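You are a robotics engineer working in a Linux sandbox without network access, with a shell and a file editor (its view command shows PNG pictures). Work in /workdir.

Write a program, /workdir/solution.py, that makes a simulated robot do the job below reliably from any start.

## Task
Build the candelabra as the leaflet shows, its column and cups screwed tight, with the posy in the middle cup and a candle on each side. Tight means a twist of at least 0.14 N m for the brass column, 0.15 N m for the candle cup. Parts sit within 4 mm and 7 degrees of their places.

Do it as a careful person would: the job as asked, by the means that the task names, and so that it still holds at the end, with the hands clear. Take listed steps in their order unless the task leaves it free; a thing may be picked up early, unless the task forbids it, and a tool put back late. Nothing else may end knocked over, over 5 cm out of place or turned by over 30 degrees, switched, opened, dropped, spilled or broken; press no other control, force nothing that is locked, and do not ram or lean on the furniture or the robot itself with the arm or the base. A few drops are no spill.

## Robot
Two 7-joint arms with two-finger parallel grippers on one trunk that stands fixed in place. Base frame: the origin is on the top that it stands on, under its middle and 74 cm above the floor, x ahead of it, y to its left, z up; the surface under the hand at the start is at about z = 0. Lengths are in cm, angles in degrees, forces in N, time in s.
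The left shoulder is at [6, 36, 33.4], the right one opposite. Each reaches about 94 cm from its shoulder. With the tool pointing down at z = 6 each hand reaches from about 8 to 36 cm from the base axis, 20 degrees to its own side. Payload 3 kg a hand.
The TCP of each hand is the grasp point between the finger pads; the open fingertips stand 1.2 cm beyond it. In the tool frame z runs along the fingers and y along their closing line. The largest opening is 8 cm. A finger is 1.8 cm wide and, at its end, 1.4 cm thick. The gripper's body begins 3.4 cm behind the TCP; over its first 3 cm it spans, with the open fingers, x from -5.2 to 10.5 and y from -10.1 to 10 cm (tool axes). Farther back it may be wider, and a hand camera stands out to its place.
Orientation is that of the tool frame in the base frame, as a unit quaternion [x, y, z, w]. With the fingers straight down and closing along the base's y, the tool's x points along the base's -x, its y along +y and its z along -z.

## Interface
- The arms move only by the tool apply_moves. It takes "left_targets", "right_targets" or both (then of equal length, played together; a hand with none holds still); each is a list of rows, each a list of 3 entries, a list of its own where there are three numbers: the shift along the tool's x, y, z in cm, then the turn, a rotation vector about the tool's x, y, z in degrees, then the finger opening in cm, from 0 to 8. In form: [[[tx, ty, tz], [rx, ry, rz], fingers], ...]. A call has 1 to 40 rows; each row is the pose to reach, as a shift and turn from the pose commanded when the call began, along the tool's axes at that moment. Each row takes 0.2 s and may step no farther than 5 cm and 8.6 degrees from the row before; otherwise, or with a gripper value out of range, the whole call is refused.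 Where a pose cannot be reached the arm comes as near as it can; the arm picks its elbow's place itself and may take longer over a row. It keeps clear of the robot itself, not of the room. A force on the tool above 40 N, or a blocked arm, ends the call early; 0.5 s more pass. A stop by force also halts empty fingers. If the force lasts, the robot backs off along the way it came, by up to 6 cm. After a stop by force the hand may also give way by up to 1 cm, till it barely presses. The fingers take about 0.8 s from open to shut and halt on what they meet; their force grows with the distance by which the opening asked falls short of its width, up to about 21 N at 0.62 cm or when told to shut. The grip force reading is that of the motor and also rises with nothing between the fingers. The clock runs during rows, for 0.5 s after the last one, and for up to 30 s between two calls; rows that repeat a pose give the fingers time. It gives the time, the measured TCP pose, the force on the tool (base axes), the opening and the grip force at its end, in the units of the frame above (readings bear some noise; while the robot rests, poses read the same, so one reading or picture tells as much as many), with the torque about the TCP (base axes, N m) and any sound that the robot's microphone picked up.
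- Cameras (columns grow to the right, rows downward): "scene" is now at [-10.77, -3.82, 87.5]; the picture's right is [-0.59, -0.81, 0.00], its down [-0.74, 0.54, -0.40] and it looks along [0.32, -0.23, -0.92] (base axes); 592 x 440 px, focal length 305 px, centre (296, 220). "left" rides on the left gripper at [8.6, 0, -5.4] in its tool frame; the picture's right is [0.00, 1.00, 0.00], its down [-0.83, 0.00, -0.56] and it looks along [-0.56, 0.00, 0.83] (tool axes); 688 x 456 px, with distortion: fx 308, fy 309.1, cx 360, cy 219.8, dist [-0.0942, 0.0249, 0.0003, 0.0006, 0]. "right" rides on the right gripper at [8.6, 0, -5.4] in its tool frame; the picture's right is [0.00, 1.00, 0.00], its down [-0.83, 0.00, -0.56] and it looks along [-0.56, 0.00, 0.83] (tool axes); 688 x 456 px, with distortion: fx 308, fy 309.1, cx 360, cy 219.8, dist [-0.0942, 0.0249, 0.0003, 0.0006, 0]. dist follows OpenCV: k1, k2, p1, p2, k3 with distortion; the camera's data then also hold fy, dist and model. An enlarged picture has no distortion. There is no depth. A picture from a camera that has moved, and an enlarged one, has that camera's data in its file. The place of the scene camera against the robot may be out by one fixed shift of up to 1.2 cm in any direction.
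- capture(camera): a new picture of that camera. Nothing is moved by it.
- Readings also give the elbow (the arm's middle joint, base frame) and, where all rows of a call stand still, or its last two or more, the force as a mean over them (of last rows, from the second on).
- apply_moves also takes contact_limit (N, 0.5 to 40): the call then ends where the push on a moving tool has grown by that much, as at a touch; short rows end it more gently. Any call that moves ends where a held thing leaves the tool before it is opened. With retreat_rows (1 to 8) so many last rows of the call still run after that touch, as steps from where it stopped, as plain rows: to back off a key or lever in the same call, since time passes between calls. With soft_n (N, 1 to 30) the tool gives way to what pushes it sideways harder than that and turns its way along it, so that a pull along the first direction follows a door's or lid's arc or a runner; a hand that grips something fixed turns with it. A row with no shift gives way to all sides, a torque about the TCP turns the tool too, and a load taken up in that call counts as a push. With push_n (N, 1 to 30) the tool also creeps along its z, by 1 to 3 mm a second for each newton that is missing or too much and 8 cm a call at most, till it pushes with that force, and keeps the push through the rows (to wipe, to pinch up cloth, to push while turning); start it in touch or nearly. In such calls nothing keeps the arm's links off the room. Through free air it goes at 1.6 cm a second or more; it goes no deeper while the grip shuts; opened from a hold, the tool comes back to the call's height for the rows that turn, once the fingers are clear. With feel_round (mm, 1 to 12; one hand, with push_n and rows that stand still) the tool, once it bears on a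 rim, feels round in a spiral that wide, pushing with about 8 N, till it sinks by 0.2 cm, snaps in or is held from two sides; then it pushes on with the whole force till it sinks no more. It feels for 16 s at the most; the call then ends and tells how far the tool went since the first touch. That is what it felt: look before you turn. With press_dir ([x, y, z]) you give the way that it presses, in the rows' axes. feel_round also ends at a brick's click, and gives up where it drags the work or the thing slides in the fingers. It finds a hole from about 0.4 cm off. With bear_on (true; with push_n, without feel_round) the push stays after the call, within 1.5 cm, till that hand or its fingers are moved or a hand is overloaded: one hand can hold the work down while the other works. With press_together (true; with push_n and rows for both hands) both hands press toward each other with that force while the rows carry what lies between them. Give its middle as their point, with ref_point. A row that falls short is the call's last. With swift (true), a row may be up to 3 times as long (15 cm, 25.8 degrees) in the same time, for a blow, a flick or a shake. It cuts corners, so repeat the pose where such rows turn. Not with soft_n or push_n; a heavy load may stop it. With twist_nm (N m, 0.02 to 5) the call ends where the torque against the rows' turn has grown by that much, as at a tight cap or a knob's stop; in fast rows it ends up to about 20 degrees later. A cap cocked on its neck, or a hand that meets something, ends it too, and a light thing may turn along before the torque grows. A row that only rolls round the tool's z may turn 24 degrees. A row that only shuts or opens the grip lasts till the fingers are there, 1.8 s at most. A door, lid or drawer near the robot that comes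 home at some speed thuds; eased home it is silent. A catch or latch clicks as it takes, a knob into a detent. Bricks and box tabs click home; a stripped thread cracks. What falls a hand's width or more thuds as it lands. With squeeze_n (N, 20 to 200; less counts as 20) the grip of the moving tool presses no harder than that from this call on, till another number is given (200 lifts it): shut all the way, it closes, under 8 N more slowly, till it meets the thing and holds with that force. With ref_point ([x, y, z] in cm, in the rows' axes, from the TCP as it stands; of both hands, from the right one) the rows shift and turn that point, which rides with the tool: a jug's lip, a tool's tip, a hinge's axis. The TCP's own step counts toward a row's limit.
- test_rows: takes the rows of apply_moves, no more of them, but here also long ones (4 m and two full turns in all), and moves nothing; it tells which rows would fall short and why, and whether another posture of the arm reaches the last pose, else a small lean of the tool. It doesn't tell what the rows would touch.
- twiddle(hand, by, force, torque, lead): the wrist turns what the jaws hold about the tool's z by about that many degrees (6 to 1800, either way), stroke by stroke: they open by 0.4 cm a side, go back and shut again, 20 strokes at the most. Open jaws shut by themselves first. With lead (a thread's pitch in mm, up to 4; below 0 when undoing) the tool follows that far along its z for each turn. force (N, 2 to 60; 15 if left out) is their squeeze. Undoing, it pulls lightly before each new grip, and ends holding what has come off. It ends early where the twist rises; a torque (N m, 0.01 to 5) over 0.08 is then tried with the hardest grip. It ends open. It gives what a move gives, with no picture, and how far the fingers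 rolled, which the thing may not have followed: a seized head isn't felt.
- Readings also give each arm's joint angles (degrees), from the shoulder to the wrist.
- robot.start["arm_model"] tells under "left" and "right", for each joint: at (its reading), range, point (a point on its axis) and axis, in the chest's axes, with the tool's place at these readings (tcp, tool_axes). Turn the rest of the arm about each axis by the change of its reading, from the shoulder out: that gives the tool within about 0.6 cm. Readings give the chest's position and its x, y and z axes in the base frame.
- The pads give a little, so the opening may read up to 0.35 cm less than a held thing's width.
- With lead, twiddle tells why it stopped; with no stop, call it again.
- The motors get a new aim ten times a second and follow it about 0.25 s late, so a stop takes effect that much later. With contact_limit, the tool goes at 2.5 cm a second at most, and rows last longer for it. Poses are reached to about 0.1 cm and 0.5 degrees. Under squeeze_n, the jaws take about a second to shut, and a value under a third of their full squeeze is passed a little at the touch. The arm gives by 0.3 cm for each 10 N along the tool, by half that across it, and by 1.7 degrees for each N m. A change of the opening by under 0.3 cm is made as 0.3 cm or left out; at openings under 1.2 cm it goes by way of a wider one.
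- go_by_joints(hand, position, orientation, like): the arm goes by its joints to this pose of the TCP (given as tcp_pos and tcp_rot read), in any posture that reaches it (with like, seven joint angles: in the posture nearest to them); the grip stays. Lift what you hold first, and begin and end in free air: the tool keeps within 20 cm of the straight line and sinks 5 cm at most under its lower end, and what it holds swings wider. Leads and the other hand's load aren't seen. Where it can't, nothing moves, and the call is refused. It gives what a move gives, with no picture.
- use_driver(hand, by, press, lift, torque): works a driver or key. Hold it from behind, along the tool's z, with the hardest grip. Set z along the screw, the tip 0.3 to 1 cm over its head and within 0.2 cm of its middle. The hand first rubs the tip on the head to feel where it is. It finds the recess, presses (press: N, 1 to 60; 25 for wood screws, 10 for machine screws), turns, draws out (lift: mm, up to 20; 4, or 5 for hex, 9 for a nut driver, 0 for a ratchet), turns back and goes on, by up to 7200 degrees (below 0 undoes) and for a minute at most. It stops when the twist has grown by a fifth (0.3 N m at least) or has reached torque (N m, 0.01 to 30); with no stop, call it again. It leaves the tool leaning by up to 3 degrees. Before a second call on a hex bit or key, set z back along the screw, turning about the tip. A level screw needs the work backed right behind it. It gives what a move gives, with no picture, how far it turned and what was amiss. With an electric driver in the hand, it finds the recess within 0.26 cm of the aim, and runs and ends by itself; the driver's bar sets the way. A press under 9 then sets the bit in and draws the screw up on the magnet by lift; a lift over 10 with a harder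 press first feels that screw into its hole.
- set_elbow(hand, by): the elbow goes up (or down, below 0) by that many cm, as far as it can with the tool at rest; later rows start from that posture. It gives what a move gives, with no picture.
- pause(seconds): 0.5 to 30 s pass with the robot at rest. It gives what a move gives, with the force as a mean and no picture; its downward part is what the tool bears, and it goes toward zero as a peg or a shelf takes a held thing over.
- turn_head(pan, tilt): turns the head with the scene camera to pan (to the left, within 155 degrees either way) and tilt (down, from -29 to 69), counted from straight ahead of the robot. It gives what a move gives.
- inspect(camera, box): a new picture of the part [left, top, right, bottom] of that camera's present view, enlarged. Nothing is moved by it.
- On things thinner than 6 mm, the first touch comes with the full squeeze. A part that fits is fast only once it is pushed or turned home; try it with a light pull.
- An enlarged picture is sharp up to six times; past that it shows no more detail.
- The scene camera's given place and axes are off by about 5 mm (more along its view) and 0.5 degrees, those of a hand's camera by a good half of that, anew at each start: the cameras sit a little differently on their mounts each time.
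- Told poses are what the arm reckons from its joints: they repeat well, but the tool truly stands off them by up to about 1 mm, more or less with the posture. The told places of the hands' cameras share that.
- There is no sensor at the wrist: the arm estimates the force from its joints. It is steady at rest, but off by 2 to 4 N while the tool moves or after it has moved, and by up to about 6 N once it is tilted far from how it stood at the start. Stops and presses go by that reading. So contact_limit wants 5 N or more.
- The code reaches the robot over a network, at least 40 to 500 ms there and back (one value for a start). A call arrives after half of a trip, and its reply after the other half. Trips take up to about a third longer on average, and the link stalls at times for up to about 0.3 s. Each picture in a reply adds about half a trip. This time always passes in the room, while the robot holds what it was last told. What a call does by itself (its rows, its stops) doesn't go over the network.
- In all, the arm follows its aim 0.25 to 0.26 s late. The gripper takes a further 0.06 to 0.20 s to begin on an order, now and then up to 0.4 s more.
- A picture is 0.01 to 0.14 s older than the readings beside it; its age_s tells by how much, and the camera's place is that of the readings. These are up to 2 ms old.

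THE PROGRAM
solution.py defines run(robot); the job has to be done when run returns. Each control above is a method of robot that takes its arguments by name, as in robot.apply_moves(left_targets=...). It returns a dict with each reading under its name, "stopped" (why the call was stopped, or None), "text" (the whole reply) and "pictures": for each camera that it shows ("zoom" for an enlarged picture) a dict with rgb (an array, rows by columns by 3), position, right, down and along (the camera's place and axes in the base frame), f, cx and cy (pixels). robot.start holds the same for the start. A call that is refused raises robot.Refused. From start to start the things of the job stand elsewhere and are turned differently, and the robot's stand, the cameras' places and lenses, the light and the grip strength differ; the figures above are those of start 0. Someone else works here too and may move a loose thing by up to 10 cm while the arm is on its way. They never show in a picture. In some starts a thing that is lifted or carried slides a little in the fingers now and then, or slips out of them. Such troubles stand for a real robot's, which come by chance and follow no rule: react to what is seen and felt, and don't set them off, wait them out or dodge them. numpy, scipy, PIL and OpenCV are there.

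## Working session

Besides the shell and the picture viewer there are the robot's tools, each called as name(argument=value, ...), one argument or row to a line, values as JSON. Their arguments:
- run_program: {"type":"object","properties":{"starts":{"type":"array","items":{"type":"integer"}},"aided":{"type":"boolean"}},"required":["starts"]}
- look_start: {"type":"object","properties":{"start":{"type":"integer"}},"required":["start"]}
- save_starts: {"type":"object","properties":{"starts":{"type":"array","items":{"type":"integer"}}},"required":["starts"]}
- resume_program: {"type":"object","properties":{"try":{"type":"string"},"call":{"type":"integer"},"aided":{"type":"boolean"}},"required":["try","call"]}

Start 0 reads:
t: 0.0
left_tcp_pos: [47.7, -8.66, 24.69]
left_tcp_rot: [0.0, 1.0, 0.0, 0.0]
left_wrist_force: [0.0, 0.0, 0.0]
left_ft_torque: [0.0, 0.0, 0.0]
left_finger_gap: 7.99
left_grasp_force: 0.1
left_joint angles: [44.5, 15.8, 2.6, 110.6, -0.9, 53.6, 47.6]
left_elbow: [17.49, 24.1, 61.61]
right_tcp_pos: [37.04, -45.14, 26.86]
right_tcp_rot: [-0.003, 1.0, -0.003, 0.0]
right_wrist_force: [0.0, 0.0, 0.0]
right_ft_torque: [0.0, 0.0, 0.0]
right_finger_gap: 7.99
right_grasp_force: 0.0
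right_joint angles: [-1.5, -37.9, -15.6, 162.8, -12.0, 54.6, -7.2]
right_elbow: [-7.2, -37.92, 63.19]
chest position: [-0.01, 0.01, 33.39]
chest axes: [[1.0, 0.0004, 0.0], [-0.0004, 1.0, 0.0], [0.0, 0.0, 1.0]]
head pan, tilt: [-36.1, 66.7]
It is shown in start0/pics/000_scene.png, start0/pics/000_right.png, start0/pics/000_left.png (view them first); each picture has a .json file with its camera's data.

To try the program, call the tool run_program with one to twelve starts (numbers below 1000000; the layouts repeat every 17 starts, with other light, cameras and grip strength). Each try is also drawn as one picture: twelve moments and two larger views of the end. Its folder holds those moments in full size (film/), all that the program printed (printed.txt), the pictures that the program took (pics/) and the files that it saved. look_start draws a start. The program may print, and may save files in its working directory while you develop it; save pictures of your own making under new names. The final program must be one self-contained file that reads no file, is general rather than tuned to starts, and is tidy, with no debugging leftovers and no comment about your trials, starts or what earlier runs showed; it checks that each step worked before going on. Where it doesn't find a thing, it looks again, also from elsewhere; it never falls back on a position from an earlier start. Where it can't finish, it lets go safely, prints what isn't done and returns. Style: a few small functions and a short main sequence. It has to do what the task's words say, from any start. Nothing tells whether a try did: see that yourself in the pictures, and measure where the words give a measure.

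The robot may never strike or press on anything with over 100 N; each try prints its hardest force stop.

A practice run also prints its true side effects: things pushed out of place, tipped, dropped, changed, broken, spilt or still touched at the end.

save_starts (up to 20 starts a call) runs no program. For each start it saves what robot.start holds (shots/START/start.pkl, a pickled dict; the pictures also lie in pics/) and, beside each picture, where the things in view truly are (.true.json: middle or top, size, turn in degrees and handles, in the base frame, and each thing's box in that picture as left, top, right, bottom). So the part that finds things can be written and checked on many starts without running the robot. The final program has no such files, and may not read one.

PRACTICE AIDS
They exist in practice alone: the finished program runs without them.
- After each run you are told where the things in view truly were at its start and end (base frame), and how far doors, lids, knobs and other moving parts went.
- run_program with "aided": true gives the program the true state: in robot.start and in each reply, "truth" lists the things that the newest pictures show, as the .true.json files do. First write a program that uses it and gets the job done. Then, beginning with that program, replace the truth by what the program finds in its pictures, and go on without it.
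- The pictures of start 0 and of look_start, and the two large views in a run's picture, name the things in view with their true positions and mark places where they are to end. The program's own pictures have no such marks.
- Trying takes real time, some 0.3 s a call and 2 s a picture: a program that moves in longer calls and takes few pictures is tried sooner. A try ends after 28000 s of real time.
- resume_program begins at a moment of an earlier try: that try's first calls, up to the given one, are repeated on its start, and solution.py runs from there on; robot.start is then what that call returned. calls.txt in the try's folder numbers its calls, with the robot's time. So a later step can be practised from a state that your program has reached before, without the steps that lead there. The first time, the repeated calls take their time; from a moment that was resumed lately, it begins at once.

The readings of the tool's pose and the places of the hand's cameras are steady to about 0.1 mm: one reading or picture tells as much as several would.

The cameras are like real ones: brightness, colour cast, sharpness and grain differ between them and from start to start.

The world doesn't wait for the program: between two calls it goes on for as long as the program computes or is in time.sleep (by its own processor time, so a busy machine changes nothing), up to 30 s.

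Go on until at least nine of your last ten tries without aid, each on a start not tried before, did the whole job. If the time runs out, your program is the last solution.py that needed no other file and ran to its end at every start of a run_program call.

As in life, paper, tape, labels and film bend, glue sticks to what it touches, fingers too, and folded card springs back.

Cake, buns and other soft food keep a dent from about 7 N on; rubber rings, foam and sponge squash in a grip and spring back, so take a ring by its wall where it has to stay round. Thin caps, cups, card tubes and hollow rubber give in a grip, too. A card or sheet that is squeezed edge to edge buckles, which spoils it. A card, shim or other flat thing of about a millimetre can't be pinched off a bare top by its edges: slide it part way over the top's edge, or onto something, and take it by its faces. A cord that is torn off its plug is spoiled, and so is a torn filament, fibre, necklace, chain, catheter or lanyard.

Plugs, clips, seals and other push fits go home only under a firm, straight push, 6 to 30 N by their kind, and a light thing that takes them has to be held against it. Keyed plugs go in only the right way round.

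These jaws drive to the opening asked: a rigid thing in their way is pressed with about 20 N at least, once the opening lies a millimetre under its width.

```bash
cd /workdir; ls -laR . | head -50; cat start0/pics/*.json; nproc; free -g; python3 -c "import cv2, scipy, numpy; print(cv2.__version__, scipy.__version__, numpy.__version__)"
```

```text
.:
total 16
drwxr-xr-x  4 agent agent 4096 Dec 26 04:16 .
drwxr-xr-x 22 root  root  4096 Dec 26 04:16 ..
drwxr-xr-x  2 agent agent 4096 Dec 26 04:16 pics
drwxr-xr-x  3 agent agent 4096 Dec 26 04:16 start0

./pics:
total 8
drwxr-xr-x 2 agent agent 4096 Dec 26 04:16 .
drwxr-xr-x 4 agent agent 4096 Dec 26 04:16 ..

./start0:
total 12
drwxr-xr-x 3 agent agent 4096 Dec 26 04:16 .
drwxr-xr-x 4 agent agent 4096 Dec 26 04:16 ..
drwxr-xr-x 2 agent agent 4096 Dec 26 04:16 pics

./start0/pics:
total 1240
drwxr-xr-x 2 agent agent   4096 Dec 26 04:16 .
drwxr-xr-x 3 agent agent   4096 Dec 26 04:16 ..
-rw-r--r-- 1 agent agent    270 Jan  1  1970 000_left.json
-rw-r--r-- 1 agent agent 356048 Jan  1  1970 000_left.png
-rw-r--r-- 1 agent agent    272 Jan  1  1970 000_right.json
-rw-r--r-- 1 agent agent 462792 Jan  1  1970 000_right.png
-rw-r--r-- 1 agent agent    196 Jan  1  1970 000_scene.json
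-rw-r--r-- 1 agent agent 426799 Jan  1  1970 000_scene.png
{"position": [39.07, -8.75, 29.97], "right": [-0.0008, 1.0, 0.0027], "down": [0.8279, -0.0008, 0.5609], "along": [0.5609, 0.0026, -0.8279], "f": 308.0, "cx": 360.0, "cy": 219.8, "fy": 309.1, "dist": [-0.0942, 0.0249, 0.0003, 0.0006, 0], "model": "radial", "age_s": 0.05}{"position": [28.46, -45.23, 32.36], "right": [-0.0056, 1.0, -0.0027], "down": [0.8276, 0.0062, 0.5612], "along": [0.5612, 0.0009, -0.8276], "f": 308.0, "cx": 360.0, "cy": 219.8, "fy": 309.1, "dist": [-0.0942, 0.0249, 0.0003, 0.0006, 0], "model": "radial", "age_s": 0.019}{"position": [-10.77, -3.82, 87.5], "right": [-0.5886, -0.8084, 0.0], "down": [-0.7425, 0.5405, -0.3957], "along": [0.3199, -0.2329, -0.9184], "f": 304.8, "cx": 296.0, "cy": 220.0, "age_s": 0.032}2
               total        used        free      shared  buff/cache   available
Mem:               3           0           3           0           0           3
Swap:              0           0           0
4.12.0 1.16.1 2.3.5
```

View /workdir/start0/pics/000_scene.png

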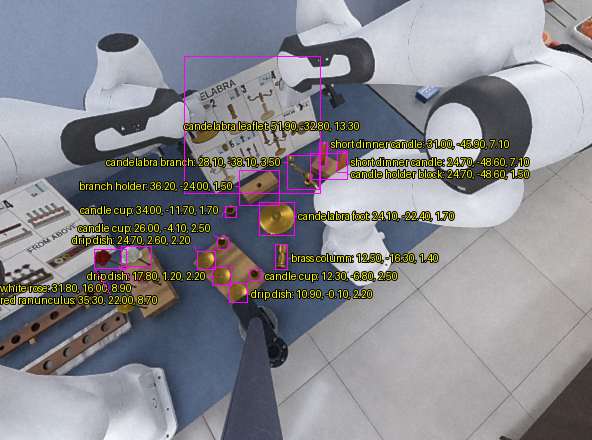

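View /workdir/start0/pics/000_right.png

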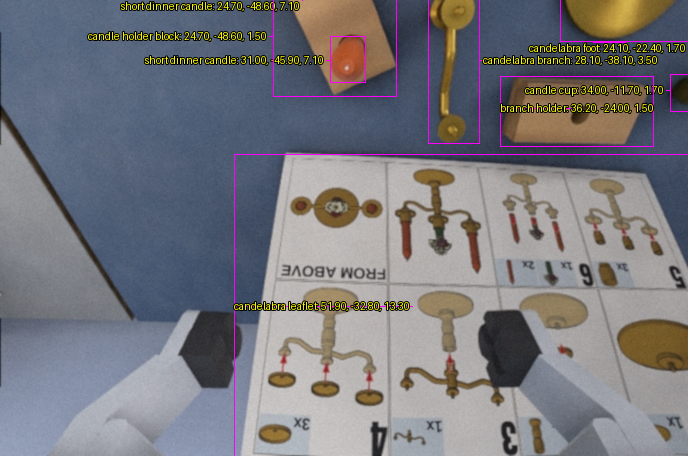

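View /workdir/start0/pics/000_left.png

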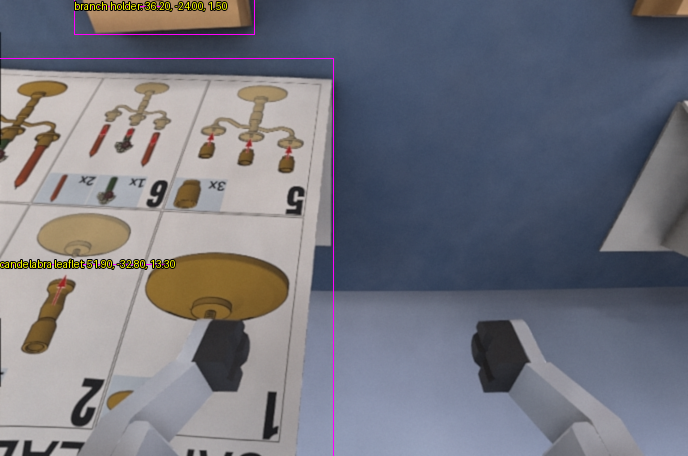

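save_starts(
  starts=[0,1,2,3,4,5,6,7,8,9,10,11,12,13,14,15,16],
)

```text
shots/0: start.pkl, pics/000_scene.true.json, pics/000_right.true.json, pics/000_left.true.json
shots/1: start.pkl, pics/000_scene.true.json, pics/000_right.true.json, pics/000_left.true.json
shots/2: start.pkl, pics/000_scene.true.json, pics/000_right.true.json, pics/000_left.true.json
shots/3: start.pkl, pics/000_scene.true.json, pics/000_right.true.json, pics/000_left.true.json
shots/4: start.pkl, pics/000_scene.true.json, pics/000_right.true.json, pics/000_left.true.json
shots/5: start.pkl, pics/000_scene.true.json, pics/000_right.true.json, pics/000_left.true.json
shots/6: start.pkl, pics/000_scene.true.json, pics/000_right.true.json, pics/000_left.true.json
shots/7: start.pkl, pics/000_scene.true.json, pics/000_right.true.json, pics/000_left.true.json
shots/8: start.pkl, pics/000_scene.true.json, pics/000_right.true.json, pics/000_left.true.json
shots/9: start.pkl, pics/000_scene.true.json, pics/000_right.true.json, pics/000_left.true.json
shots/10: start.pkl, pics/000_scene.true.json, pics/000_right.true.json, pics/000_left.true.json
shots/11: start.pkl, pics/000_scene.true.json, pics/000_right.true.json, pics/000_left.true.json
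shots/12: start.pkl, pics/000_scene.true.json, pics/000_right.true.json, pics/000_left.true.json
shots/13: start.pkl, pics/000_scene.true.json, pics/000_right.true.json, pics/000_left.true.json
shots/14: start.pkl, pics/000_scene.true.json, pics/000_right.true.json, pics/000_left.true.json
shots/15: start.pkl, pics/000_scene.true.json, pics/000_right.true.json, pics/000_left.true.json
shots/16: start.pkl, pics/000_scene.true.json, pics/000_right.true.json, pics/000_left.true.json
```

```bash
cd /workdir; ls -R shots/0; python3 -c "
import json,pickle
t=json.load(open('shots/0/pics/000_scene.true.json'))
print(type(t))
for x in (t if isinstance(t,list) else t.items()): print(x)
s=pickle.load(open('shots/0/start.pkl','rb'))
for k,v in s.items():
    if k=='pictures':
        print({c:{kk:(vv.shape if kk=='rgb' else vv) for kk,vv in p.items()} for c,p in v.items()})
    else: print(k,':',v)
"
```

```text
shots/0:
pics
start.pkl

shots/0/pics:
000_left.json
000_left.png
000_left.true.json
000_right.json
000_right.png
000_right.true.json
000_scene.json
000_scene.png
000_scene.true.json
<class 'dict'>
('time_s', 0.0)
('things', [{'name': 'candelabra foot', 'centre': [24.1, -22.4, 1.7], 'size': [11.2, 11.2, 3.4], 'yaw': 97.0, 'tilt': 0, 'foot_top_z': [0.0, 3.4], 'box': [259, 202, 294, 235]}, {'name': 'candelabra branch', 'centre': [28.1, -38.1, 3.5], 'size': [20.0, 2.6, 6.9], 'yaw': 5.0, 'tilt': 0, 'foot_top_z': [0.0, 7.0], 'box': [287, 155, 319, 189]}, {'name': 'drip dish', 'centre': [10.9, -0.1, 2.2], 'size': [5.2, 5.2, 1.1], 'yaw': 101.0, 'tilt': 0, 'foot_top_z': [1.6, 2.7], 'box': [229, 283, 247, 302]}, {'name': 'drip dish', 'centre': [17.8, 1.2, 2.2], 'size': [5.2, 5.2, 1.1], 'yaw': 101.0, 'tilt': 0, 'foot_top_z': [1.6, 2.7], 'box': [212, 267, 231, 285]}, {'name': 'drip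 dish', 'centre': [24.7, 2.6, 2.2], 'size': [5.2, 5.2, 1.1], 'yaw': 101.0, 'tilt': 0, 'foot_top_z': [1.6, 2.7], 'box': [197, 251, 215, 269]}, {'name': 'short dinner candle', 'centre': [24.7, -48.6, 7.1], 'size': [2.1, 2.1, 12.5], 'yaw': 114.0, 'tilt': 0, 'foot_top_z': [0.8, 13.3], 'box': [337, 151, 347, 172]}, {'name': 'short dinner candle', 'centre': [31.0, -45.9, 7.1], 'size': [2.1, 2.1, 12.5], 'yaw': 114.0, 'tilt': 0, 'foot_top_z': [0.8, 13.3], 'box': [319, 142, 327, 166]}, {'name': 'brass column', 'centre': [12.5, -16.3, 1.4], 'size': [3.0, 3.0, 7.0], 'yaw': -42.0, 'tilt': 92, 'foot_top_z': [-0.2, 3.0], 'box': [275, 244, 287, 269]}, {'name': 'candle cup', 'centre': [12.3, -6.8, 2.5], 'size': [2.9, 2.9, 3.4], 'yaw': 101.0, 'tilt': 0, 'foot_top_z': [0.8, 4.2], 'box': [249, 269, 261, 280]}, {'name': 'candle cup', 'centre': [34.0, -11.7, 1.7], 'size': [2.9, 2.9, 3.4], 'yaw': -47.0, 'tilt': 0, 'foot_top_z': [0.0, 3.4], 'box': [225, 206, 236, 217]}, {'name': 'candle cup', 'centre': [26.0, -4.1, 2.5], 'size': [2.9, 2.9, 3.4], 'yaw': 101.0, 'tilt': 0, 'foot_top_z': [0.8, 4.2], 'box': [217, 237, 228, 249]}, {'name': 'candelabra leaflet', 'centre': [51.9, -32.8, 13.3], 'size': [42.0, 19.3, 26.5], 'yaw': -93.0, 'tilt': 0, 'foot_top_z': [0.0, 26.5], 'box': [184, 56, 320, 193]}, {'name': 'candle holder block', 'centre': [24.7, -48.6, 1.5], 'size': [6.0, 19.0, 3.0], 'yaw': -66.0, 'tilt': 0, 'foot_top_z': [0.0, 3.0], 'box': [310, 153, 347, 179]}, {'name': 'branch holder', 'centre': [36.2, -24.0, 1.5], 'size': [12.0, 5.6, 3.0], 'yaw': -90.0, 'tilt': 0, 'foot_top_z': [0.0, 3.0], 'box': [239, 170, 279, 205]}, {'name': 'white rose', 'centre': [31.8, 16.0, 8.9], 'size': [4.0, 3.8, 16.2], 'yaw': 90.0, 'tilt': 3, 'foot_top_z': [0.7, 17.0], 'box': [121, 246, 151, 266]}, {'name': 'red ranunculus',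 'centre': [35.3, 22.0, 8.7], 'size': [4.0, 3.8, 15.7], 'yaw': 90.0, 'tilt': 3, 'foot_top_z': [0.7, 16.6], 'box': [94, 249, 126, 268]}])
stopped : None
text : t: 0.0
left_tcp_pos: [47.7, -8.66, 24.69]
left_tcp_rot: [0.0, 1.0, 0.0, 0.0]
left_wrist_force: [0.0, 0.0, 0.0]
left_ft_torque: [0.0, 0.0, 0.0]
left_finger_gap: 7.99
left_grasp_force: 0.1
left_joint angles: [44.5, 15.8, 2.6, 110.6, -0.9, 53.6, 47.6]
left_elbow: [17.49, 24.1, 61.61]
right_tcp_pos: [37.04, -45.14, 26.86]
right_tcp_rot: [-0.003, 1.0, -0.003, 0.0]
right_wrist_force: [0.0, 0.0, 0.0]
right_ft_torque: [0.0, 0.0, 0.0]
right_finger_gap: 7.99
right_grasp_force: 0.0
right_joint angles: [-1.5, -37.9, -15.6, 162.8, -12.0, 54.6, -7.2]
right_elbow: [-7.2, -37.92, 63.19]
chest position: [-0.01, 0.01, 33.39]
chest axes: [[1.0, 0.0004, 0.0], [-0.0004, 1.0, 0.0], [0.0, 0.0, 1.0]]
head pan, tilt: [-36.1, 66.7]
t : 0.0
left_tcp_pos : [47.7, -8.66, 24.69]
left_tcp_rot : [0.0, 1.0, 0.0, 0.0]
left_wrist_force : [0.0, 0.0, 0.0]
left_ft_torque : [0.0, 0.0, 0.0]
left_finger_gap : 7.99
left_grasp_force : 0.1
left_joint angles : [44.5, 15.8, 2.6, 110.6, -0.9, 53.6, 47.6]
left_elbow : [17.49, 24.1, 61.61]
right_tcp_pos : [37.04, -45.14, 26.86]
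right_tcp_rot : [-0.003, 1.0, -0.003, 0.0]
right_wrist_force : [0.0, 0.0, 0.0]
right_ft_torque : [0.0, 0.0, 0.0]
right_finger_gap : 7.99
right_grasp_force : 0.0
right_joint angles : [-1.5, -37.9, -15.6, 162.8, -12.0, 54.6, -7.2]
right_elbow : [-7.2, -37.92, 63.19]
chest position : [-0.01, 0.01, 33.39]
chest axes : [[1.0, 0.0004, 0.0], [-0.0004, 1.0, 0.0], [0.0, 0.0, 1.0]]
head pan, tilt : [-36.1, 66.7]
{'scene': {'position': array([-10.77,  -3.82,  87.5 ]), 'right': array([-0.5886, -0.8084,  0.    ]), 'down': array([-0.7425,  0.5405, -0.3957]), 'along': array([ 0.3199, -0.2329, -0.9184]), 'f': 304.8, 'cx': 296.0, 'cy': 220.0, 'age_s': 0.032, 'rgb': (440, 592, 3)}, 'right': {'position': array([ 28.46, -45.23,  32.36]), 'right': array([-0.0056,  1.    , -0.0027]), 'down': array([0.8276, 0.0062, 0.5612]), 'along': array([ 0.5612,  0.0009, -0.8276]), 'f': 308.0, 'cx': 360.0, 'cy': 219.8, 'fy': 309.1, 'dist': array([-0.0942,  0.0249,  0.0003,  0.0006,  0.    ]), 'model': 'radial', 'age_s': 0.019, 'rgb': (456, 688, 3)}, 'left': {'position': array([39.07, -8.75, 29.97]), 'right': array([-8.0e-04,  1.0e+00,  2.7e-03]), 'down': array([ 8.279e-01, -8.000e-04,  5.609e-01]), 'along': array([ 0.5609,  0.0026, -0.8279]), 'f': 308.0, 'cx': 360.0, 'cy': 219.8, 'fy': 309.1, 'dist': array([-0.0942,  0.0249,  0.0003,  0.0006,  0.    ]), 'model': 'radial', 'age_s': 0.05, 'rgb': (456, 688, 3)}}
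arm_model : {'left': {'at': [44.52, 15.84, 2.63, 110.59, -0.9, 53.64, 47.55], 'range': [[-164.0, 164.0], [-99.0, 99.0], [-164.0, 164.0], [6.0, 174.0], [-164.0, 164.0], [-33.0, 179.0], [-209.0, 119.0]], 'point': [[6.0, 36.0, 0.0], [6.0, 36.0, 0.0], [12.15, 29.95, 30.4], [17.54, 24.12, 28.15], [41.78, -2.22, 11.99], [41.78, -2.22, 11.99], [47.71, -8.71, 1.28]], 'axis': [[0.0, 0.0, -1.0], [0.7012, 0.713, 0.0], [-0.1947, 0.1914, -0.962], [0.7319, 0.6813, -0.0125], [-0.5428, 0.594, 0.5937], [0.7383, 0.6745, 0.0001], [0.0006, -0.0008, 1.0]], 'slides': [False, False, False, False, False, False, False], 'tcp': [47.7, -8.7, -8.72], 'tool_axes': [[-1.0, 0.0005, 0.0006], [0.0005, 1.0, 0.0008], [-0.0006, 0.0008, -1.0]]}, 'right': {'at': [-1.54, -37.9, -15.62, 162.84, -12.02, 54.58, -7.22], 'range': [[-164.0, 164.0], [-99.0, 99.0], [-164.0, 164.0], [6.0, 174.0], [-164.0, 164.0], [-33.0, 179.0], [-209.0, 119.0]], 'point': [[6.0, -36.0, 0.0], [6.0, -36.0, 0.0], [-13.41, -35.48, 24.94], [-7.2, -37.87, 29.82], [28.3, -44.0, 14.16], [28.3, -44.0, 14.16], [37.03, -45.11, 3.46]], 'axis': [[0.0, 0.0, 1.0], [0.0269, 0.9996, 0.0], [-0.6141, 0.0165, 0.789], [0.2382, 0.957, 0.1654], [0.8088, -0.1012, -0.5793], [0.121, 0.9926, -0.0045], [-0.0003, -0.0045, -1.0]], 'slides': [False, False, False, False, False, False, False], 'tcp': [37.02, -45.15, -6.54], 'tool_axes': [[-1.0, -0.0047, 0.0003], [-0.0047, 1.0, -0.0045], [-0.0003, -0.0045, -1.0]]}}
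```

```bash
cd /workdir; python3 -c "
import json,pickle
for s in range(17):
    st=pickle.load(open(f'shots/{s}/start.pkl','rb'))
    t=json.load(open(f'shots/{s}/pics/000_scene.true.json'))
    print('---',s,st['left_tcp_pos'],st['right_tcp_pos'],st['chest position'],st['head pan, tilt'], [k for k in t if k not in('time_s','things')])
    print('; '.join('%s %s y%d t%d'%(x['name'].replace('candelabra ','').replace('short dinner ',''),' '.join(map(str,x['centre'])),x['yaw'],x['tilt']) for x in t['things']))
"
```

```text
--- 0 [47.7, -8.66, 24.69] [37.04, -45.14, 26.86] [-0.01, 0.01, 33.39] [-36.1, 66.7] []
foot 24.1 -22.4 1.7 y97 t0; branch 28.1 -38.1 3.5 y5 t0; drip dish 10.9 -0.1 2.2 y101 t0; drip dish 17.8 1.2 2.2 y101 t0; drip dish 24.7 2.6 2.2 y101 t0; candle 24.7 -48.6 7.1 y114 t0; candle 31.0 -45.9 7.1 y114 t0; brass column 12.5 -16.3 1.4 y-42 t92; candle cup 12.3 -6.8 2.5 y101 t0; candle cup 34.0 -11.7 1.7 y-47 t0; candle cup 26.0 -4.1 2.5 y101 t0; leaflet 51.9 -32.8 13.3 y-93 t0; candle holder block 24.7 -48.6 1.5 y-66 t0; branch holder 36.2 -24.0 1.5 y-90 t0; white rose 31.8 16.0 8.9 y90 t3; red ranunculus 35.3 22.0 8.7 y90 t3
--- 1 [61.71, -2.44, 31.05] [42.92, -51.94, 34.86] [-0.01, 0.0, 33.38] [-33.1, 64.5] []
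foot 23.7 -38.7 1.7 y-13 t0; branch 38.6 -38.0 4.4 y-83 t0; drip dish 21.7 -7.5 2.2 y90 t0; drip dish 28.7 -7.5 2.2 y90 t0; drip dish 35.7 -7.5 2.2 y90 t0; candle 31.4 -54.5 7.1 y92 t0; candle 38.1 -54.3 7.1 y92 t0; brass column 5.4 -11.8 1.4 y-171 t92; candle cup 15.7 -17.8 1.5 y94 t90; candle cup 30.3 -26.3 1.7 y-21 t0; candle cup 38.4 -21.3 1.7 y-161 t0; red ranunculus 35.4 12.0 8.7 y90 t3; leaflet 55.7 -27.8 13.3 y-96 t0; white rose 31.8 6.0 8.9 y90 t3; candle holder block 31.4 -54.5 1.5 y-88 t0; branch holder 38.6 -38.0 1.5 y-83 t0
--- 2 [47.86, 27.59, 30.95] [54.87, -10.95, 26.79] [-0.0, -0.01, 33.4] [5.5, 69.6] []
foot 14.8 -1.5 1.7 y132 t0; branch 28.6 2.4 3.5 y-92 t0; drip dish 25.2 24.1 2.2 y94 t0; drip dish 32.2 24.6 2.2 y94 t0; drip dish 39.2 25.1 2.2 y94 t0; candle 25.5 -26.5 7.1 y118 t0; candle 31.5 -23.2 7.1 y118 t0; taped posy 9.2 -17.9 1.9 y113 t78; brass column 3.5 15.3 1.4 y-117 t92; candle cup 13.9 19.4 1.7 y-148 t0; candle cup 16.6 11.8 1.7 y-122 t0; candle cup 40.8 16.4 2.5 y-98 t0; leaflet 56.2 0.5 13.3 y-87 t0; white rose 31.8 41.0 8.9 y90 t3; red ranunculus 35.3 47.0 8.7 y90 t3; pink dahlia 24.8 41.0 8.6 y90 t3
--- 3 [53.42, 20.84, 31.63] [51.17, -21.09, 27.45] [0.01, -0.0, 33.38] [-0.3, 70.2] []
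foot 15.9 -13.1 1.7 y-172 t0; branch 32.2 -4.9 4.4 y-79 t0; drip dish 18.3 26.9 2.2 y78 t0; drip dish 25.1 25.4 2.2 y78 t0; drip dish 32.0 24.0 2.2 y78 t0; candle 32.5 -29.6 7.1 y120 t0; candle 38.4 -26.2 7.1 y120 t0; taped posy 3.7 -19.7 1.9 y-86 t78; brass column 17.2 0.5 1.4 y-179 t92; candle cup 16.9 20.2 2.5 y78 t0; candle cup 21.0 10.0 1.7 y-165 t0; candle cup 30.6 17.3 2.5 y78 t0; leaflet 51.5 3.9 13.3 y-93 t0; white rose 31.8 36.0 8.9 y90 t3; red ranunculus 35.4 42.0 8.7 y90 t3; candle holder block 32.5 -29.6 1.5 y-60 t0
--- 4 [62.13, -6.64, 31.47] [6.93, -77.98, 28.19] [-0.0, -0.01, 33.39] [-33.0, 56.3] []
foot 19.6 -28.7 1.7 y-14 t0; branch 30.5 -35.7 1.3 y-91 t92; drip dish 24.6 -5.4 2.2 y88 t0; drip dish 31.6 -5.7 2.2 y88 t0; drip dish 38.6 -5.9 2.2 y88 t0; candle 21.7 -61.8 7.1 y105 t0; candle 28.2 -60.0 7.1 y105 t0; taped posy 7.2 -50.0 1.9 y75 t78; brass column 27.3 -47.9 1.4 y168 t92; candle cup 5.5 -22.8 1.7 y34 t0; candle cup 31.3 -12.5 2.5 y88 t0; candle cup 38.3 -12.7 2.5 y88 t0; leaflet 53.9 -25.7 13.3 y-90 t0; candle holder block 21.7 -61.8 1.5 y-75 t0; red ranunculus 35.4 12.0 8.7 y90 t3; white rose 31.8 6.0 8.9 y90 t3
--- 5 [47.21, 43.04, 33.95] [53.98, -5.93, 30.48] [0.01, 0.02, 33.4] [0.6, 59.9] []
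foot 15.4 -6.0 1.7 y-89 t0; branch 42.4 -1.0 1.3 y87 t92; drip dish 25.7 36.6 2.2 y87 t0; drip dish 32.7 36.2 2.2 y87 t0; drip dish 39.7 35.9 2.2 y87 t0; candle 23.8 -17.6 7.1 y84 t0; candle 30.5 -18.3 7.1 y84 t0; taped posy 14.8 8.0 1.9 y-76 t78; brass column 14.3 15.9 1.4 y2 t92; candle cup 15.0 24.6 1.7 y46 t0; candle cup 25.9 4.7 1.7 y-29 t0; candle cup 39.3 29.1 2.5 y87 t0; leaflet 56.1 2.2 13.3 y-96 t0; red ranunculus 35.4 52.0 8.7 y90 t3; white rose 31.8 46.0 8.9 y90 t3; purple rose 28.3 52.0 8.9 y90 t3
--- 6 [40.34, 53.83, 29.33] [56.93, 0.07, 33.0] [-0.0, 0.01, 33.4] [-3.3, 57.8] []
foot 12.3 7.0 1.7 y-89 t0; branch 28.4 0.8 1.3 y-86 t92; drip dish 22.7 34.6 2.2 y99 t0; drip dish 29.6 35.7 2.2 y99 t0; drip dish 36.6 36.8 2.2 y99 t0; candle 20.2 -21.2 7.1 y52 t0; candle 25.6 -25.4 7.1 y52 t0; taped posy 18.2 -11.9 1.9 y-118 t78; brass column 27.1 17.3 1.4 y-146 t92; candle cup 23.8 27.9 2.5 y99 t0; candle cup 30.7 29.0 2.5 y99 t0; candle cup 37.6 30.1 2.5 y99 t0; red ranunculus 35.3 52.0 8.7 y90 t3; white rose 31.8 46.0 8.9 y90 t3; purple rose 28.3 52.0 8.9 y90 t3; pink dahlia 24.8 46.0 8.6 y90 t3
--- 7 [48.83, 41.13, 31.95] [53.94, -5.55, 24.76] [-0.0, -0.02, 33.4] [22.9, 70.5] []
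foot 24.3 0.5 1.7 y170 t0; branch 31.0 14.0 3.5 y-159 t0; drip dish 25.5 35.7 2.2 y69 t0; drip dish 32.1 33.2 2.2 y69 t0; drip dish 38.6 30.7 2.2 y69 t0; candle 16.5 -11.7 7.1 y93 t0; candle 23.3 -11.4 7.1 y93 t0; taped posy 5.8 -12.8 4.7 y-106 t0; brass column 11.3 -2.3 1.4 y112 t92; candle cup 3.9 19.9 1.7 y119 t0; candle cup 29.6 26.8 2.5 y69 t0; candle cup 36.2 24.3 2.5 y69 t0; leaflet 56.2 12.0 13.3 y-88 t0; red ranunculus 35.4 52.0 8.7 y90 t3; white rose 31.8 46.0 8.9 y90 t3; purple rose 28.3 52.0 8.9 y90 t3
--- 8 [50.38, 38.85, 32.35] [57.69, -9.38, 32.67] [0.01, -0.01, 33.39] [-6.0, 65.4] []
foot 16.8 -4.0 1.7 y5 t0; branch 43.0 9.8 3.5 y93 t0; drip dish 23.1 36.0 2.2 y78 t0; drip dish 29.9 34.5 2.2 y78 t0; drip dish 36.7 33.0 2.2 y78 t0; candle 32.4 -16.9 7.1 y77 t0; candle 39.0 -18.4 7.1 y77 t0; taped posy 9.8 -21.3 1.9 y29 t79; brass column 27.7 10.4 1.4 y-104 t92; candle cup 22.4 18.2 1.7 y64 t0; candle cup 26.7 -2.1 1.7 y-29 t0; candle cup 35.3 26.4 2.5 y78 t0; leaflet 57.1 -1.4 13.3 y-88 t0; white rose 31.8 46.0 8.9 y90 t3; red ranunculus 35.3 52.0 8.7 y90 t3; purple rose 28.3 52.0 8.9 y90 t3
--- 9 [43.15, 54.4, 34.88] [57.12, 3.68, 34.06] [-0.01, -0.0, 33.43] [4.9, 60.5] []
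foot 23.1 10.2 1.7 y106 t0; branch 36.0 1.2 4.4 y-107 t0; drip dish 22.6 30.9 2.2 y88 t0; drip dish 29.6 30.6 2.2 y88 t0; drip dish 36.5 30.4 2.2 y88 t0; candle 17.9 -16.2 7.1 y98 t0; candle 24.7 -15.2 7.1 y98 t0; taped posy 26.0 -29.6 1.9 y-131 t78; brass column 8.0 0.3 1.4 y97 t92; candle cup 15.7 23.5 1.4 y92 t90; candle cup 29.3 23.8 2.5 y88 t0; candle cup 36.3 23.6 2.5 y88 t0; red ranunculus 35.3 52.0 8.7 y90 t3; white rose 31.8 46.0 8.9 y90 t3; purple rose 28.3 52.0 8.9 y90 t3; leaflet 56.4 11.9 13.3 y-88 t0
--- 10 [47.54, 41.47, 32.28] [48.49, -0.71, 24.47] [0.02, 0.02, 33.4] [10.9, 68.3] []
foot 23.5 6.8 1.7 y-176 t0; branch 36.1 5.9 4.4 y-93 t0; drip dish 25.7 30.2 2.2 y88 t0; drip dish 32.7 30.0 2.2 y88 t0; drip dish 39.7 29.8 2.2 y88 t0; candle 30.9 -15.0 7.1 y92 t0; candle 37.7 -14.7 7.1 y92 t0; taped posy 9.2 4.9 1.9 y94 t78; brass column 10.7 -6.4 1.4 y-172 t92; candle cup 9.6 23.0 1.7 y31 t0; candle cup 31.2 23.1 2.5 y65 t0; candle cup 39.5 23.0 2.5 y88 t0; leaflet 57.4 7.9 13.3 y-97 t0; white rose 31.8 46.0 8.9 y90 t3; red ranunculus 35.4 52.0 8.7 y90 t3; branch holder 36.1 5.9 1.5 y-93 t0
--- 11 [42.94, 46.4, 34.3] [55.8, 4.68, 30.77] [0.02, -0.02, 33.42] [10.0, 66.9] []
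foot 15.3 1.7 1.7 y-13 t0; branch 35.9 -0.9 4.4 y-124 t0; drip dish 21.7 37.0 2.2 y74 t0; drip dish 28.4 35.1 2.2 y74 t0; drip dish 35.2 33.1 2.2 y74 t0; candle 25.6 -17.1 7.1 y76 t0; candle 32.2 -18.8 7.1 y76 t0; taped posy 12.0 -16.5 1.9 y167 t79; brass column 13.0 15.0 1.4 y60 t92; candle cup 19.8 30.5 2.5 y74 t0; candle cup 25.7 27.9 2.5 y163 t0; candle cup 34.9 26.1 2.5 y-97 t0; red ranunculus 35.3 52.0 8.7 y90 t3; white rose 31.8 46.0 8.9 y90 t3; leaflet 55.8 8.3 13.3 y-92 t0; purple rose 28.3 52.0 8.9 y90 t3
--- 12 [49.15, 26.78, 27.23] [52.99, -14.03, 24.23] [0.0, 0.0, 33.41] [-8.1, 67.4] []
foot 22.2 -3.1 1.7 y96 t0; branch 41.0 -11.8 3.5 y-82 t0; drip dish 23.8 26.4 2.2 y94 t0; drip dish 30.8 26.8 2.2 y94 t0; drip dish 37.8 27.2 2.2 y94 t0; candle 19.9 -19.1 7.1 y79 t0; candle 26.6 -20.5 7.1 y79 t0; taped posy 21.4 -36.0 1.9 y-89 t78; brass column 11.5 10.8 1.4 y176 t92; candle cup 24.3 19.6 2.5 y94 t0; candle cup 28.4 8.0 1.7 y-180 t0; candle cup 38.2 20.5 2.5 y94 t0; leaflet 57.3 -12.7 13.3 y-88 t0; white rose 31.8 36.0 8.9 y90 t3; red ranunculus 35.4 42.0 8.7 y90 t3; purple rose 28.3 42.0 8.9 y90 t3
--- 13 [46.43, 37.67, 30.0] [58.34, -10.07, 33.22] [-0.0, 0.01, 33.4] [11.7, 70.8] []
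foot 24.8 -2.1 1.7 y-92 t0; branch 41.5 0.9 1.3 y-91 t92; drip dish 21.7 32.5 2.2 y90 t0; drip dish 28.7 32.5 2.2 y90 t0; drip dish 35.7 32.5 2.2 y90 t0; candle 31.0 -20.3 7.1 y100 t0; candle 37.7 -19.1 7.1 y100 t0; taped posy 6.0 -17.1 1.9 y-154 t78; brass column 23.7 13.7 1.4 y107 t92; candle cup 7.3 22.2 1.7 y167 t0; candle cup 34.8 16.7 1.7 y-98 t0; candle cup 39.8 21.9 1.7 y30 t0; white rose 31.8 46.0 8.9 y90 t3; red ranunculus 35.4 52.0 8.7 y90 t3; leaflet 54.4 -1.2 13.3 y-91 t0; purple rose 28.3 52.0 8.9 y90 t3
--- 14 [46.37, 48.58, 30.64] [56.49, -1.08, 24.2] [0.01, -0.02, 33.41] [4.6, 70.3] []
foot 16.9 12.8 1.7 y82 t0; branch 37.0 2.3 4.4 y-96 t0; drip dish 22.0 34.6 2.2 y94 t0; drip dish 29.0 35.1 2.2 y94 t0; drip dish 36.0 35.6 2.2 y94 t0; candle 30.1 -16.2 7.1 y87 t0; candle 36.8 -16.6 7.1 y87 t0; taped posy 22.2 -4.5 1.9 y-77 t78; brass column 2.0 22.9 1.4 y-24 t92; candle cup 28.8 14.3 1.7 y-149 t0; candle cup 31.5 22.4 1.5 y-176 t90; candle cup 37.0 19.4 1.7 y-114 t0; red ranunculus 35.4 52.0 8.7 y90 t3; leaflet 56.3 11.9 13.3 y-92 t0; white rose 31.8 46.0 8.9 y90 t3; purple rose 28.3 52.0 8.9 y90 t3
--- 15 [41.3, 56.16, 24.03] [56.56, 8.51, 27.22] [0.01, 0.0, 33.42] [7.0, 66.4] []
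foot 11.1 9.5 1.7 y-88 t0; branch 17.8 -4.8 3.5 y170 t0; drip dish 22.7 33.3 2.2 y85 t0; drip dish 29.7 32.7 2.2 y85 t0; drip dish 36.7 32.1 2.2 y85 t0; candle 26.2 -15.3 7.1 y97 t0; candle 33.0 -14.5 7.1 y97 t0; taped posy 8.0 -21.2 1.9 y-147 t78; brass column 14.0 18.8 1.4 y-6 t92; candle cup 22.2 26.5 2.5 y85 t0; candle cup 27.8 9.3 1.7 y-3 t0; candle cup 36.1 25.4 2.5 y85 t0; red ranunculus 35.3 52.0 8.7 y90 t3; purple rose 28.3 52.0 8.9 y90 t3; white rose 31.8 46.0 8.9 y90 t3; leaflet 55.3 5.6 13.3 y-95 t0
--- 16 [42.81, 50.58, 26.59] [56.52, -2.31, 30.64] [0.01, -0.0, 33.37] [10.4, 69.6] []
foot 15.3 0.9 1.7 y114 t0; branch 27.7 10.3 1.3 y-92 t92; drip dish 24.7 36.7 2.2 y71 t0; drip dish 31.3 34.4 2.2 y71 t0; drip dish 37.9 32.0 2.2 y71 t0; candle 32.0 -17.6 7.1 y87 t0; candle 38.8 -18.0 7.1 y87 t0; taped posy 8.8 -12.4 1.9 y-69 t78; brass column 2.3 18.3 1.4 y54 t92; candle cup 22.5 30.3 2.5 y71 t0; candle cup 29.1 27.9 2.5 y71 t0; candle cup 35.7 25.6 2.5 y71 t0; red ranunculus 35.4 52.0 8.7 y90 t3; white rose 31.8 46.0 8.9 y90 t3; purple rose 28.3 52.0 8.9 y90 t3; pink dahlia 24.9 46.0 8.6 y90 t3
```

```bash
cd /workdir; python3 -c "
import cv2,numpy as np
ims=[cv2.imread(f'shots/{s}/pics/000_scene.png') for s in range(1,7)]
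print([i.shape for i in ims])
cv2.imwrite('/tmp/m.png',np.vstack([np.hstack(ims[:3]),np.hstack(ims[3:6])]))
"
```

```text
[(440, 592, 3), (440, 592, 3), (440, 592, 3), (440, 592, 3), (440, 592, 3), (440, 592, 3)]
```

View /tmp/m.png

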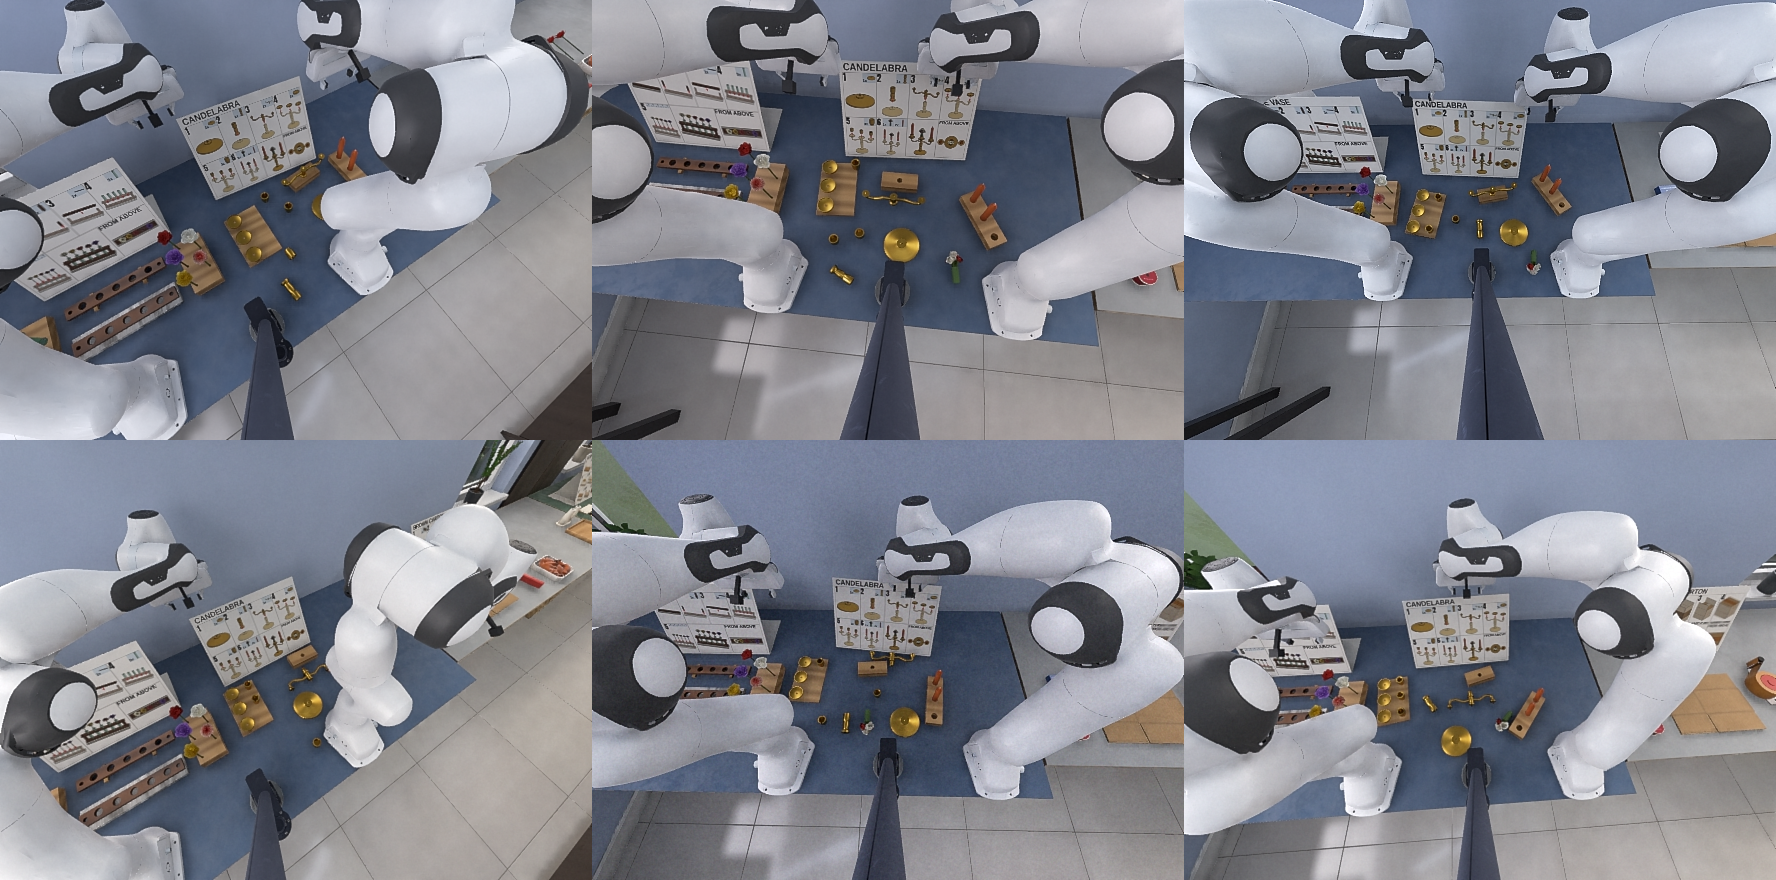

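```bash
cd /workdir; cat > solution.py <<'E'
import numpy as np, json
def run(robot):
    print([m for m in dir(robot) if not m.startswith('_')])
    T=robot.start['truth']
    print(type(T), T if not isinstance(T,(list,dict)) else (list(T.keys()) if isinstance(T,dict) else T[0]))
    r=robot.inspect(camera='scene',box=[240,55,395,165])
    print(r['text']); print({k:(v.shape if k=='rgb' else v) for k,v in r['pictures']['zoom'].items()})
    r=robot.inspect(camera='scene',box=[215,150,315,225])
    r=robot.inspect(camera='scene',box=[225,215,325,290])
    r=robot.inspect(camera='scene',box=[325,175,445,290])
    r=robot.capture(camera='left')
    print(r['text'])
E
```

```text
(no output)
```

run_program(
  starts=[2],
  aided=true,
)

```text
start 2: the program ran to its end; ended at 1 s after 5 calls; force stops 0; side effects: none; picture: runs/002_start2/film.png
truly, at the start (base frame, cm): candelabra foot middle [14.8, -1.5, 1.7], turned 132.0 degrees; candelabra branch middle [28.6, 2.4, 3.5], turned -92.0 degrees; drip dish middle [25.2, 24.1, 2.2], turned 94.0 degrees; drip dish middle [32.2, 24.6, 2.2], turned 94.0 degrees; drip dish middle [39.2, 25.1, 2.2], turned 94.0 degrees; short dinner candle middle [25.5, -26.5, 7.1], turned 118.0 degrees; short dinner candle middle [31.5, -23.2, 7.1], turned 118.0 degrees; taped posy middle [9.2, -17.9, 1.9], turned 113.0 degrees; brass column middle [3.5, 15.3, 1.4], turned -117.0 degrees; candle cup middle [13.9, 19.4, 1.7], turned -148.0 degrees; candle cup middle [16.6, 11.8, 1.7], turned -122.0 degrees; candle cup middle [40.8, 16.4, 2.5], turned -98.0 degrees; candelabra leaflet middle [56.2, 0.5, 13.3], turned -87.0 degrees; white rose middle [31.8, 41.0, 8.9], turned 90.0 degrees; red ranunculus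 middle [35.3, 47.0, 8.7], turned 90.0 degrees; pink dahlia middle [24.8, 41.0, 8.6], turned 90.0 degrees
truly, at the end (base frame, cm): candelabra foot middle [14.8, -1.5, 1.7], turned 132.0 degrees; candelabra branch middle [28.6, 2.4, 3.5], turned -92.0 degrees; drip dish middle [25.2, 24.1, 2.2], turned 94.0 degrees; drip dish middle [32.2, 24.6, 2.2], turned 94.0 degrees; drip dish middle [39.2, 25.1, 2.2], turned 94.0 degrees; short dinner candle middle [25.5, -26.5, 7.1], turned 118.0 degrees; short dinner candle middle [31.5, -23.2, 7.1], turned 118.0 degrees; taped posy middle [9.2, -17.9, 1.9], turned 113.0 degrees; brass column middle [3.5, 15.3, 1.4], turned -117.0 degrees; candle cup middle [13.9, 19.4, 1.7], turned -148.0 degrees; candle cup middle [16.6, 11.8, 1.7], turned -122.0 degrees; candle cup middle [40.8, 16.4, 2.5], turned -98.0 degrees; candelabra leaflet middle [56.2, 0.5, 13.3], turned -87.0 degrees; white rose middle [31.8, 41.0, 8.9], turned 90.0 degrees; red ranunculus middle [35.3, 47.0, 8.7], turned 90.0 degrees; pink dahlia middle [24.8, 41.0, 8.6], turned 90.0 degrees
['Refused', 'start']
<class 'list'> {'name': 'candelabra foot', 'centre': [14.8, -1.5, 1.7], 'size': [11.2, 11.2, 3.4], 'yaw': 132.0, 'tilt': 0, 'foot_top_z': [0.0, 3.4]}
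3.82 times; it has an f, cx and cy of its own
{'position': array([-10.  ,   0.58,  87.19]), 'right': array([ 0.0965, -0.9953,  0.    ]), 'down': array([-0.9327, -0.0904, -0.3492]), 'along': array([ 0.3476,  0.0337, -0.937 ]), 'f': 1100.6, 'cx': 213.9, 'cy': 640.1, 'age_s': 0.041, 'rgb': (440, 592, 3)}
taken
```

```bash
cd /workdir; ls -R runs/002_start2; cat runs/002_start2/calls.txt; python3 -c "
import cv2,numpy as np,glob
fs=sorted(glob.glob('runs/002_start2/pics/*zoom.png'))
ims=[cv2.imread(f) for f in fs]
print([i.shape for i in ims])
ims=[cv2.resize(i,(888,660),interpolation=cv2.INTER_CUBIC) for i in ims]
cv2.imwrite('/tmp/m.png',np.vstack([np.hstack(ims[:2]),np.hstack(ims[2:4])]))
"
```

```text
runs/002_start2:
calls.txt
film
film.png
pics
printed.txt
solution.py

runs/002_start2/film:
00_0s.png
01_0s.png
02_0s.png
03_0s.png
04_0s.png
05_0s.png
06_1s.png
07_1s.png
08_1s.png
09_1s.png
10_1s.png
11_1s.png

runs/002_start2/pics:
000_left.json
000_left.png
000_right.json
000_right.png
000_scene.json
000_scene.png
001_zoom.json
001_zoom.png
002_zoom.json
002_zoom.png
003_zoom.json
003_zoom.png
004_zoom.json
004_zoom.png
005_left.json
005_left.png
1 0.1 s inspect
2 0.2 s inspect
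3 0.4 s inspect
4 0.5 s inspect
5 0.7 s capture
[(440, 592, 3), (440, 592, 3), (440, 592, 3), (440, 592, 3)]
```

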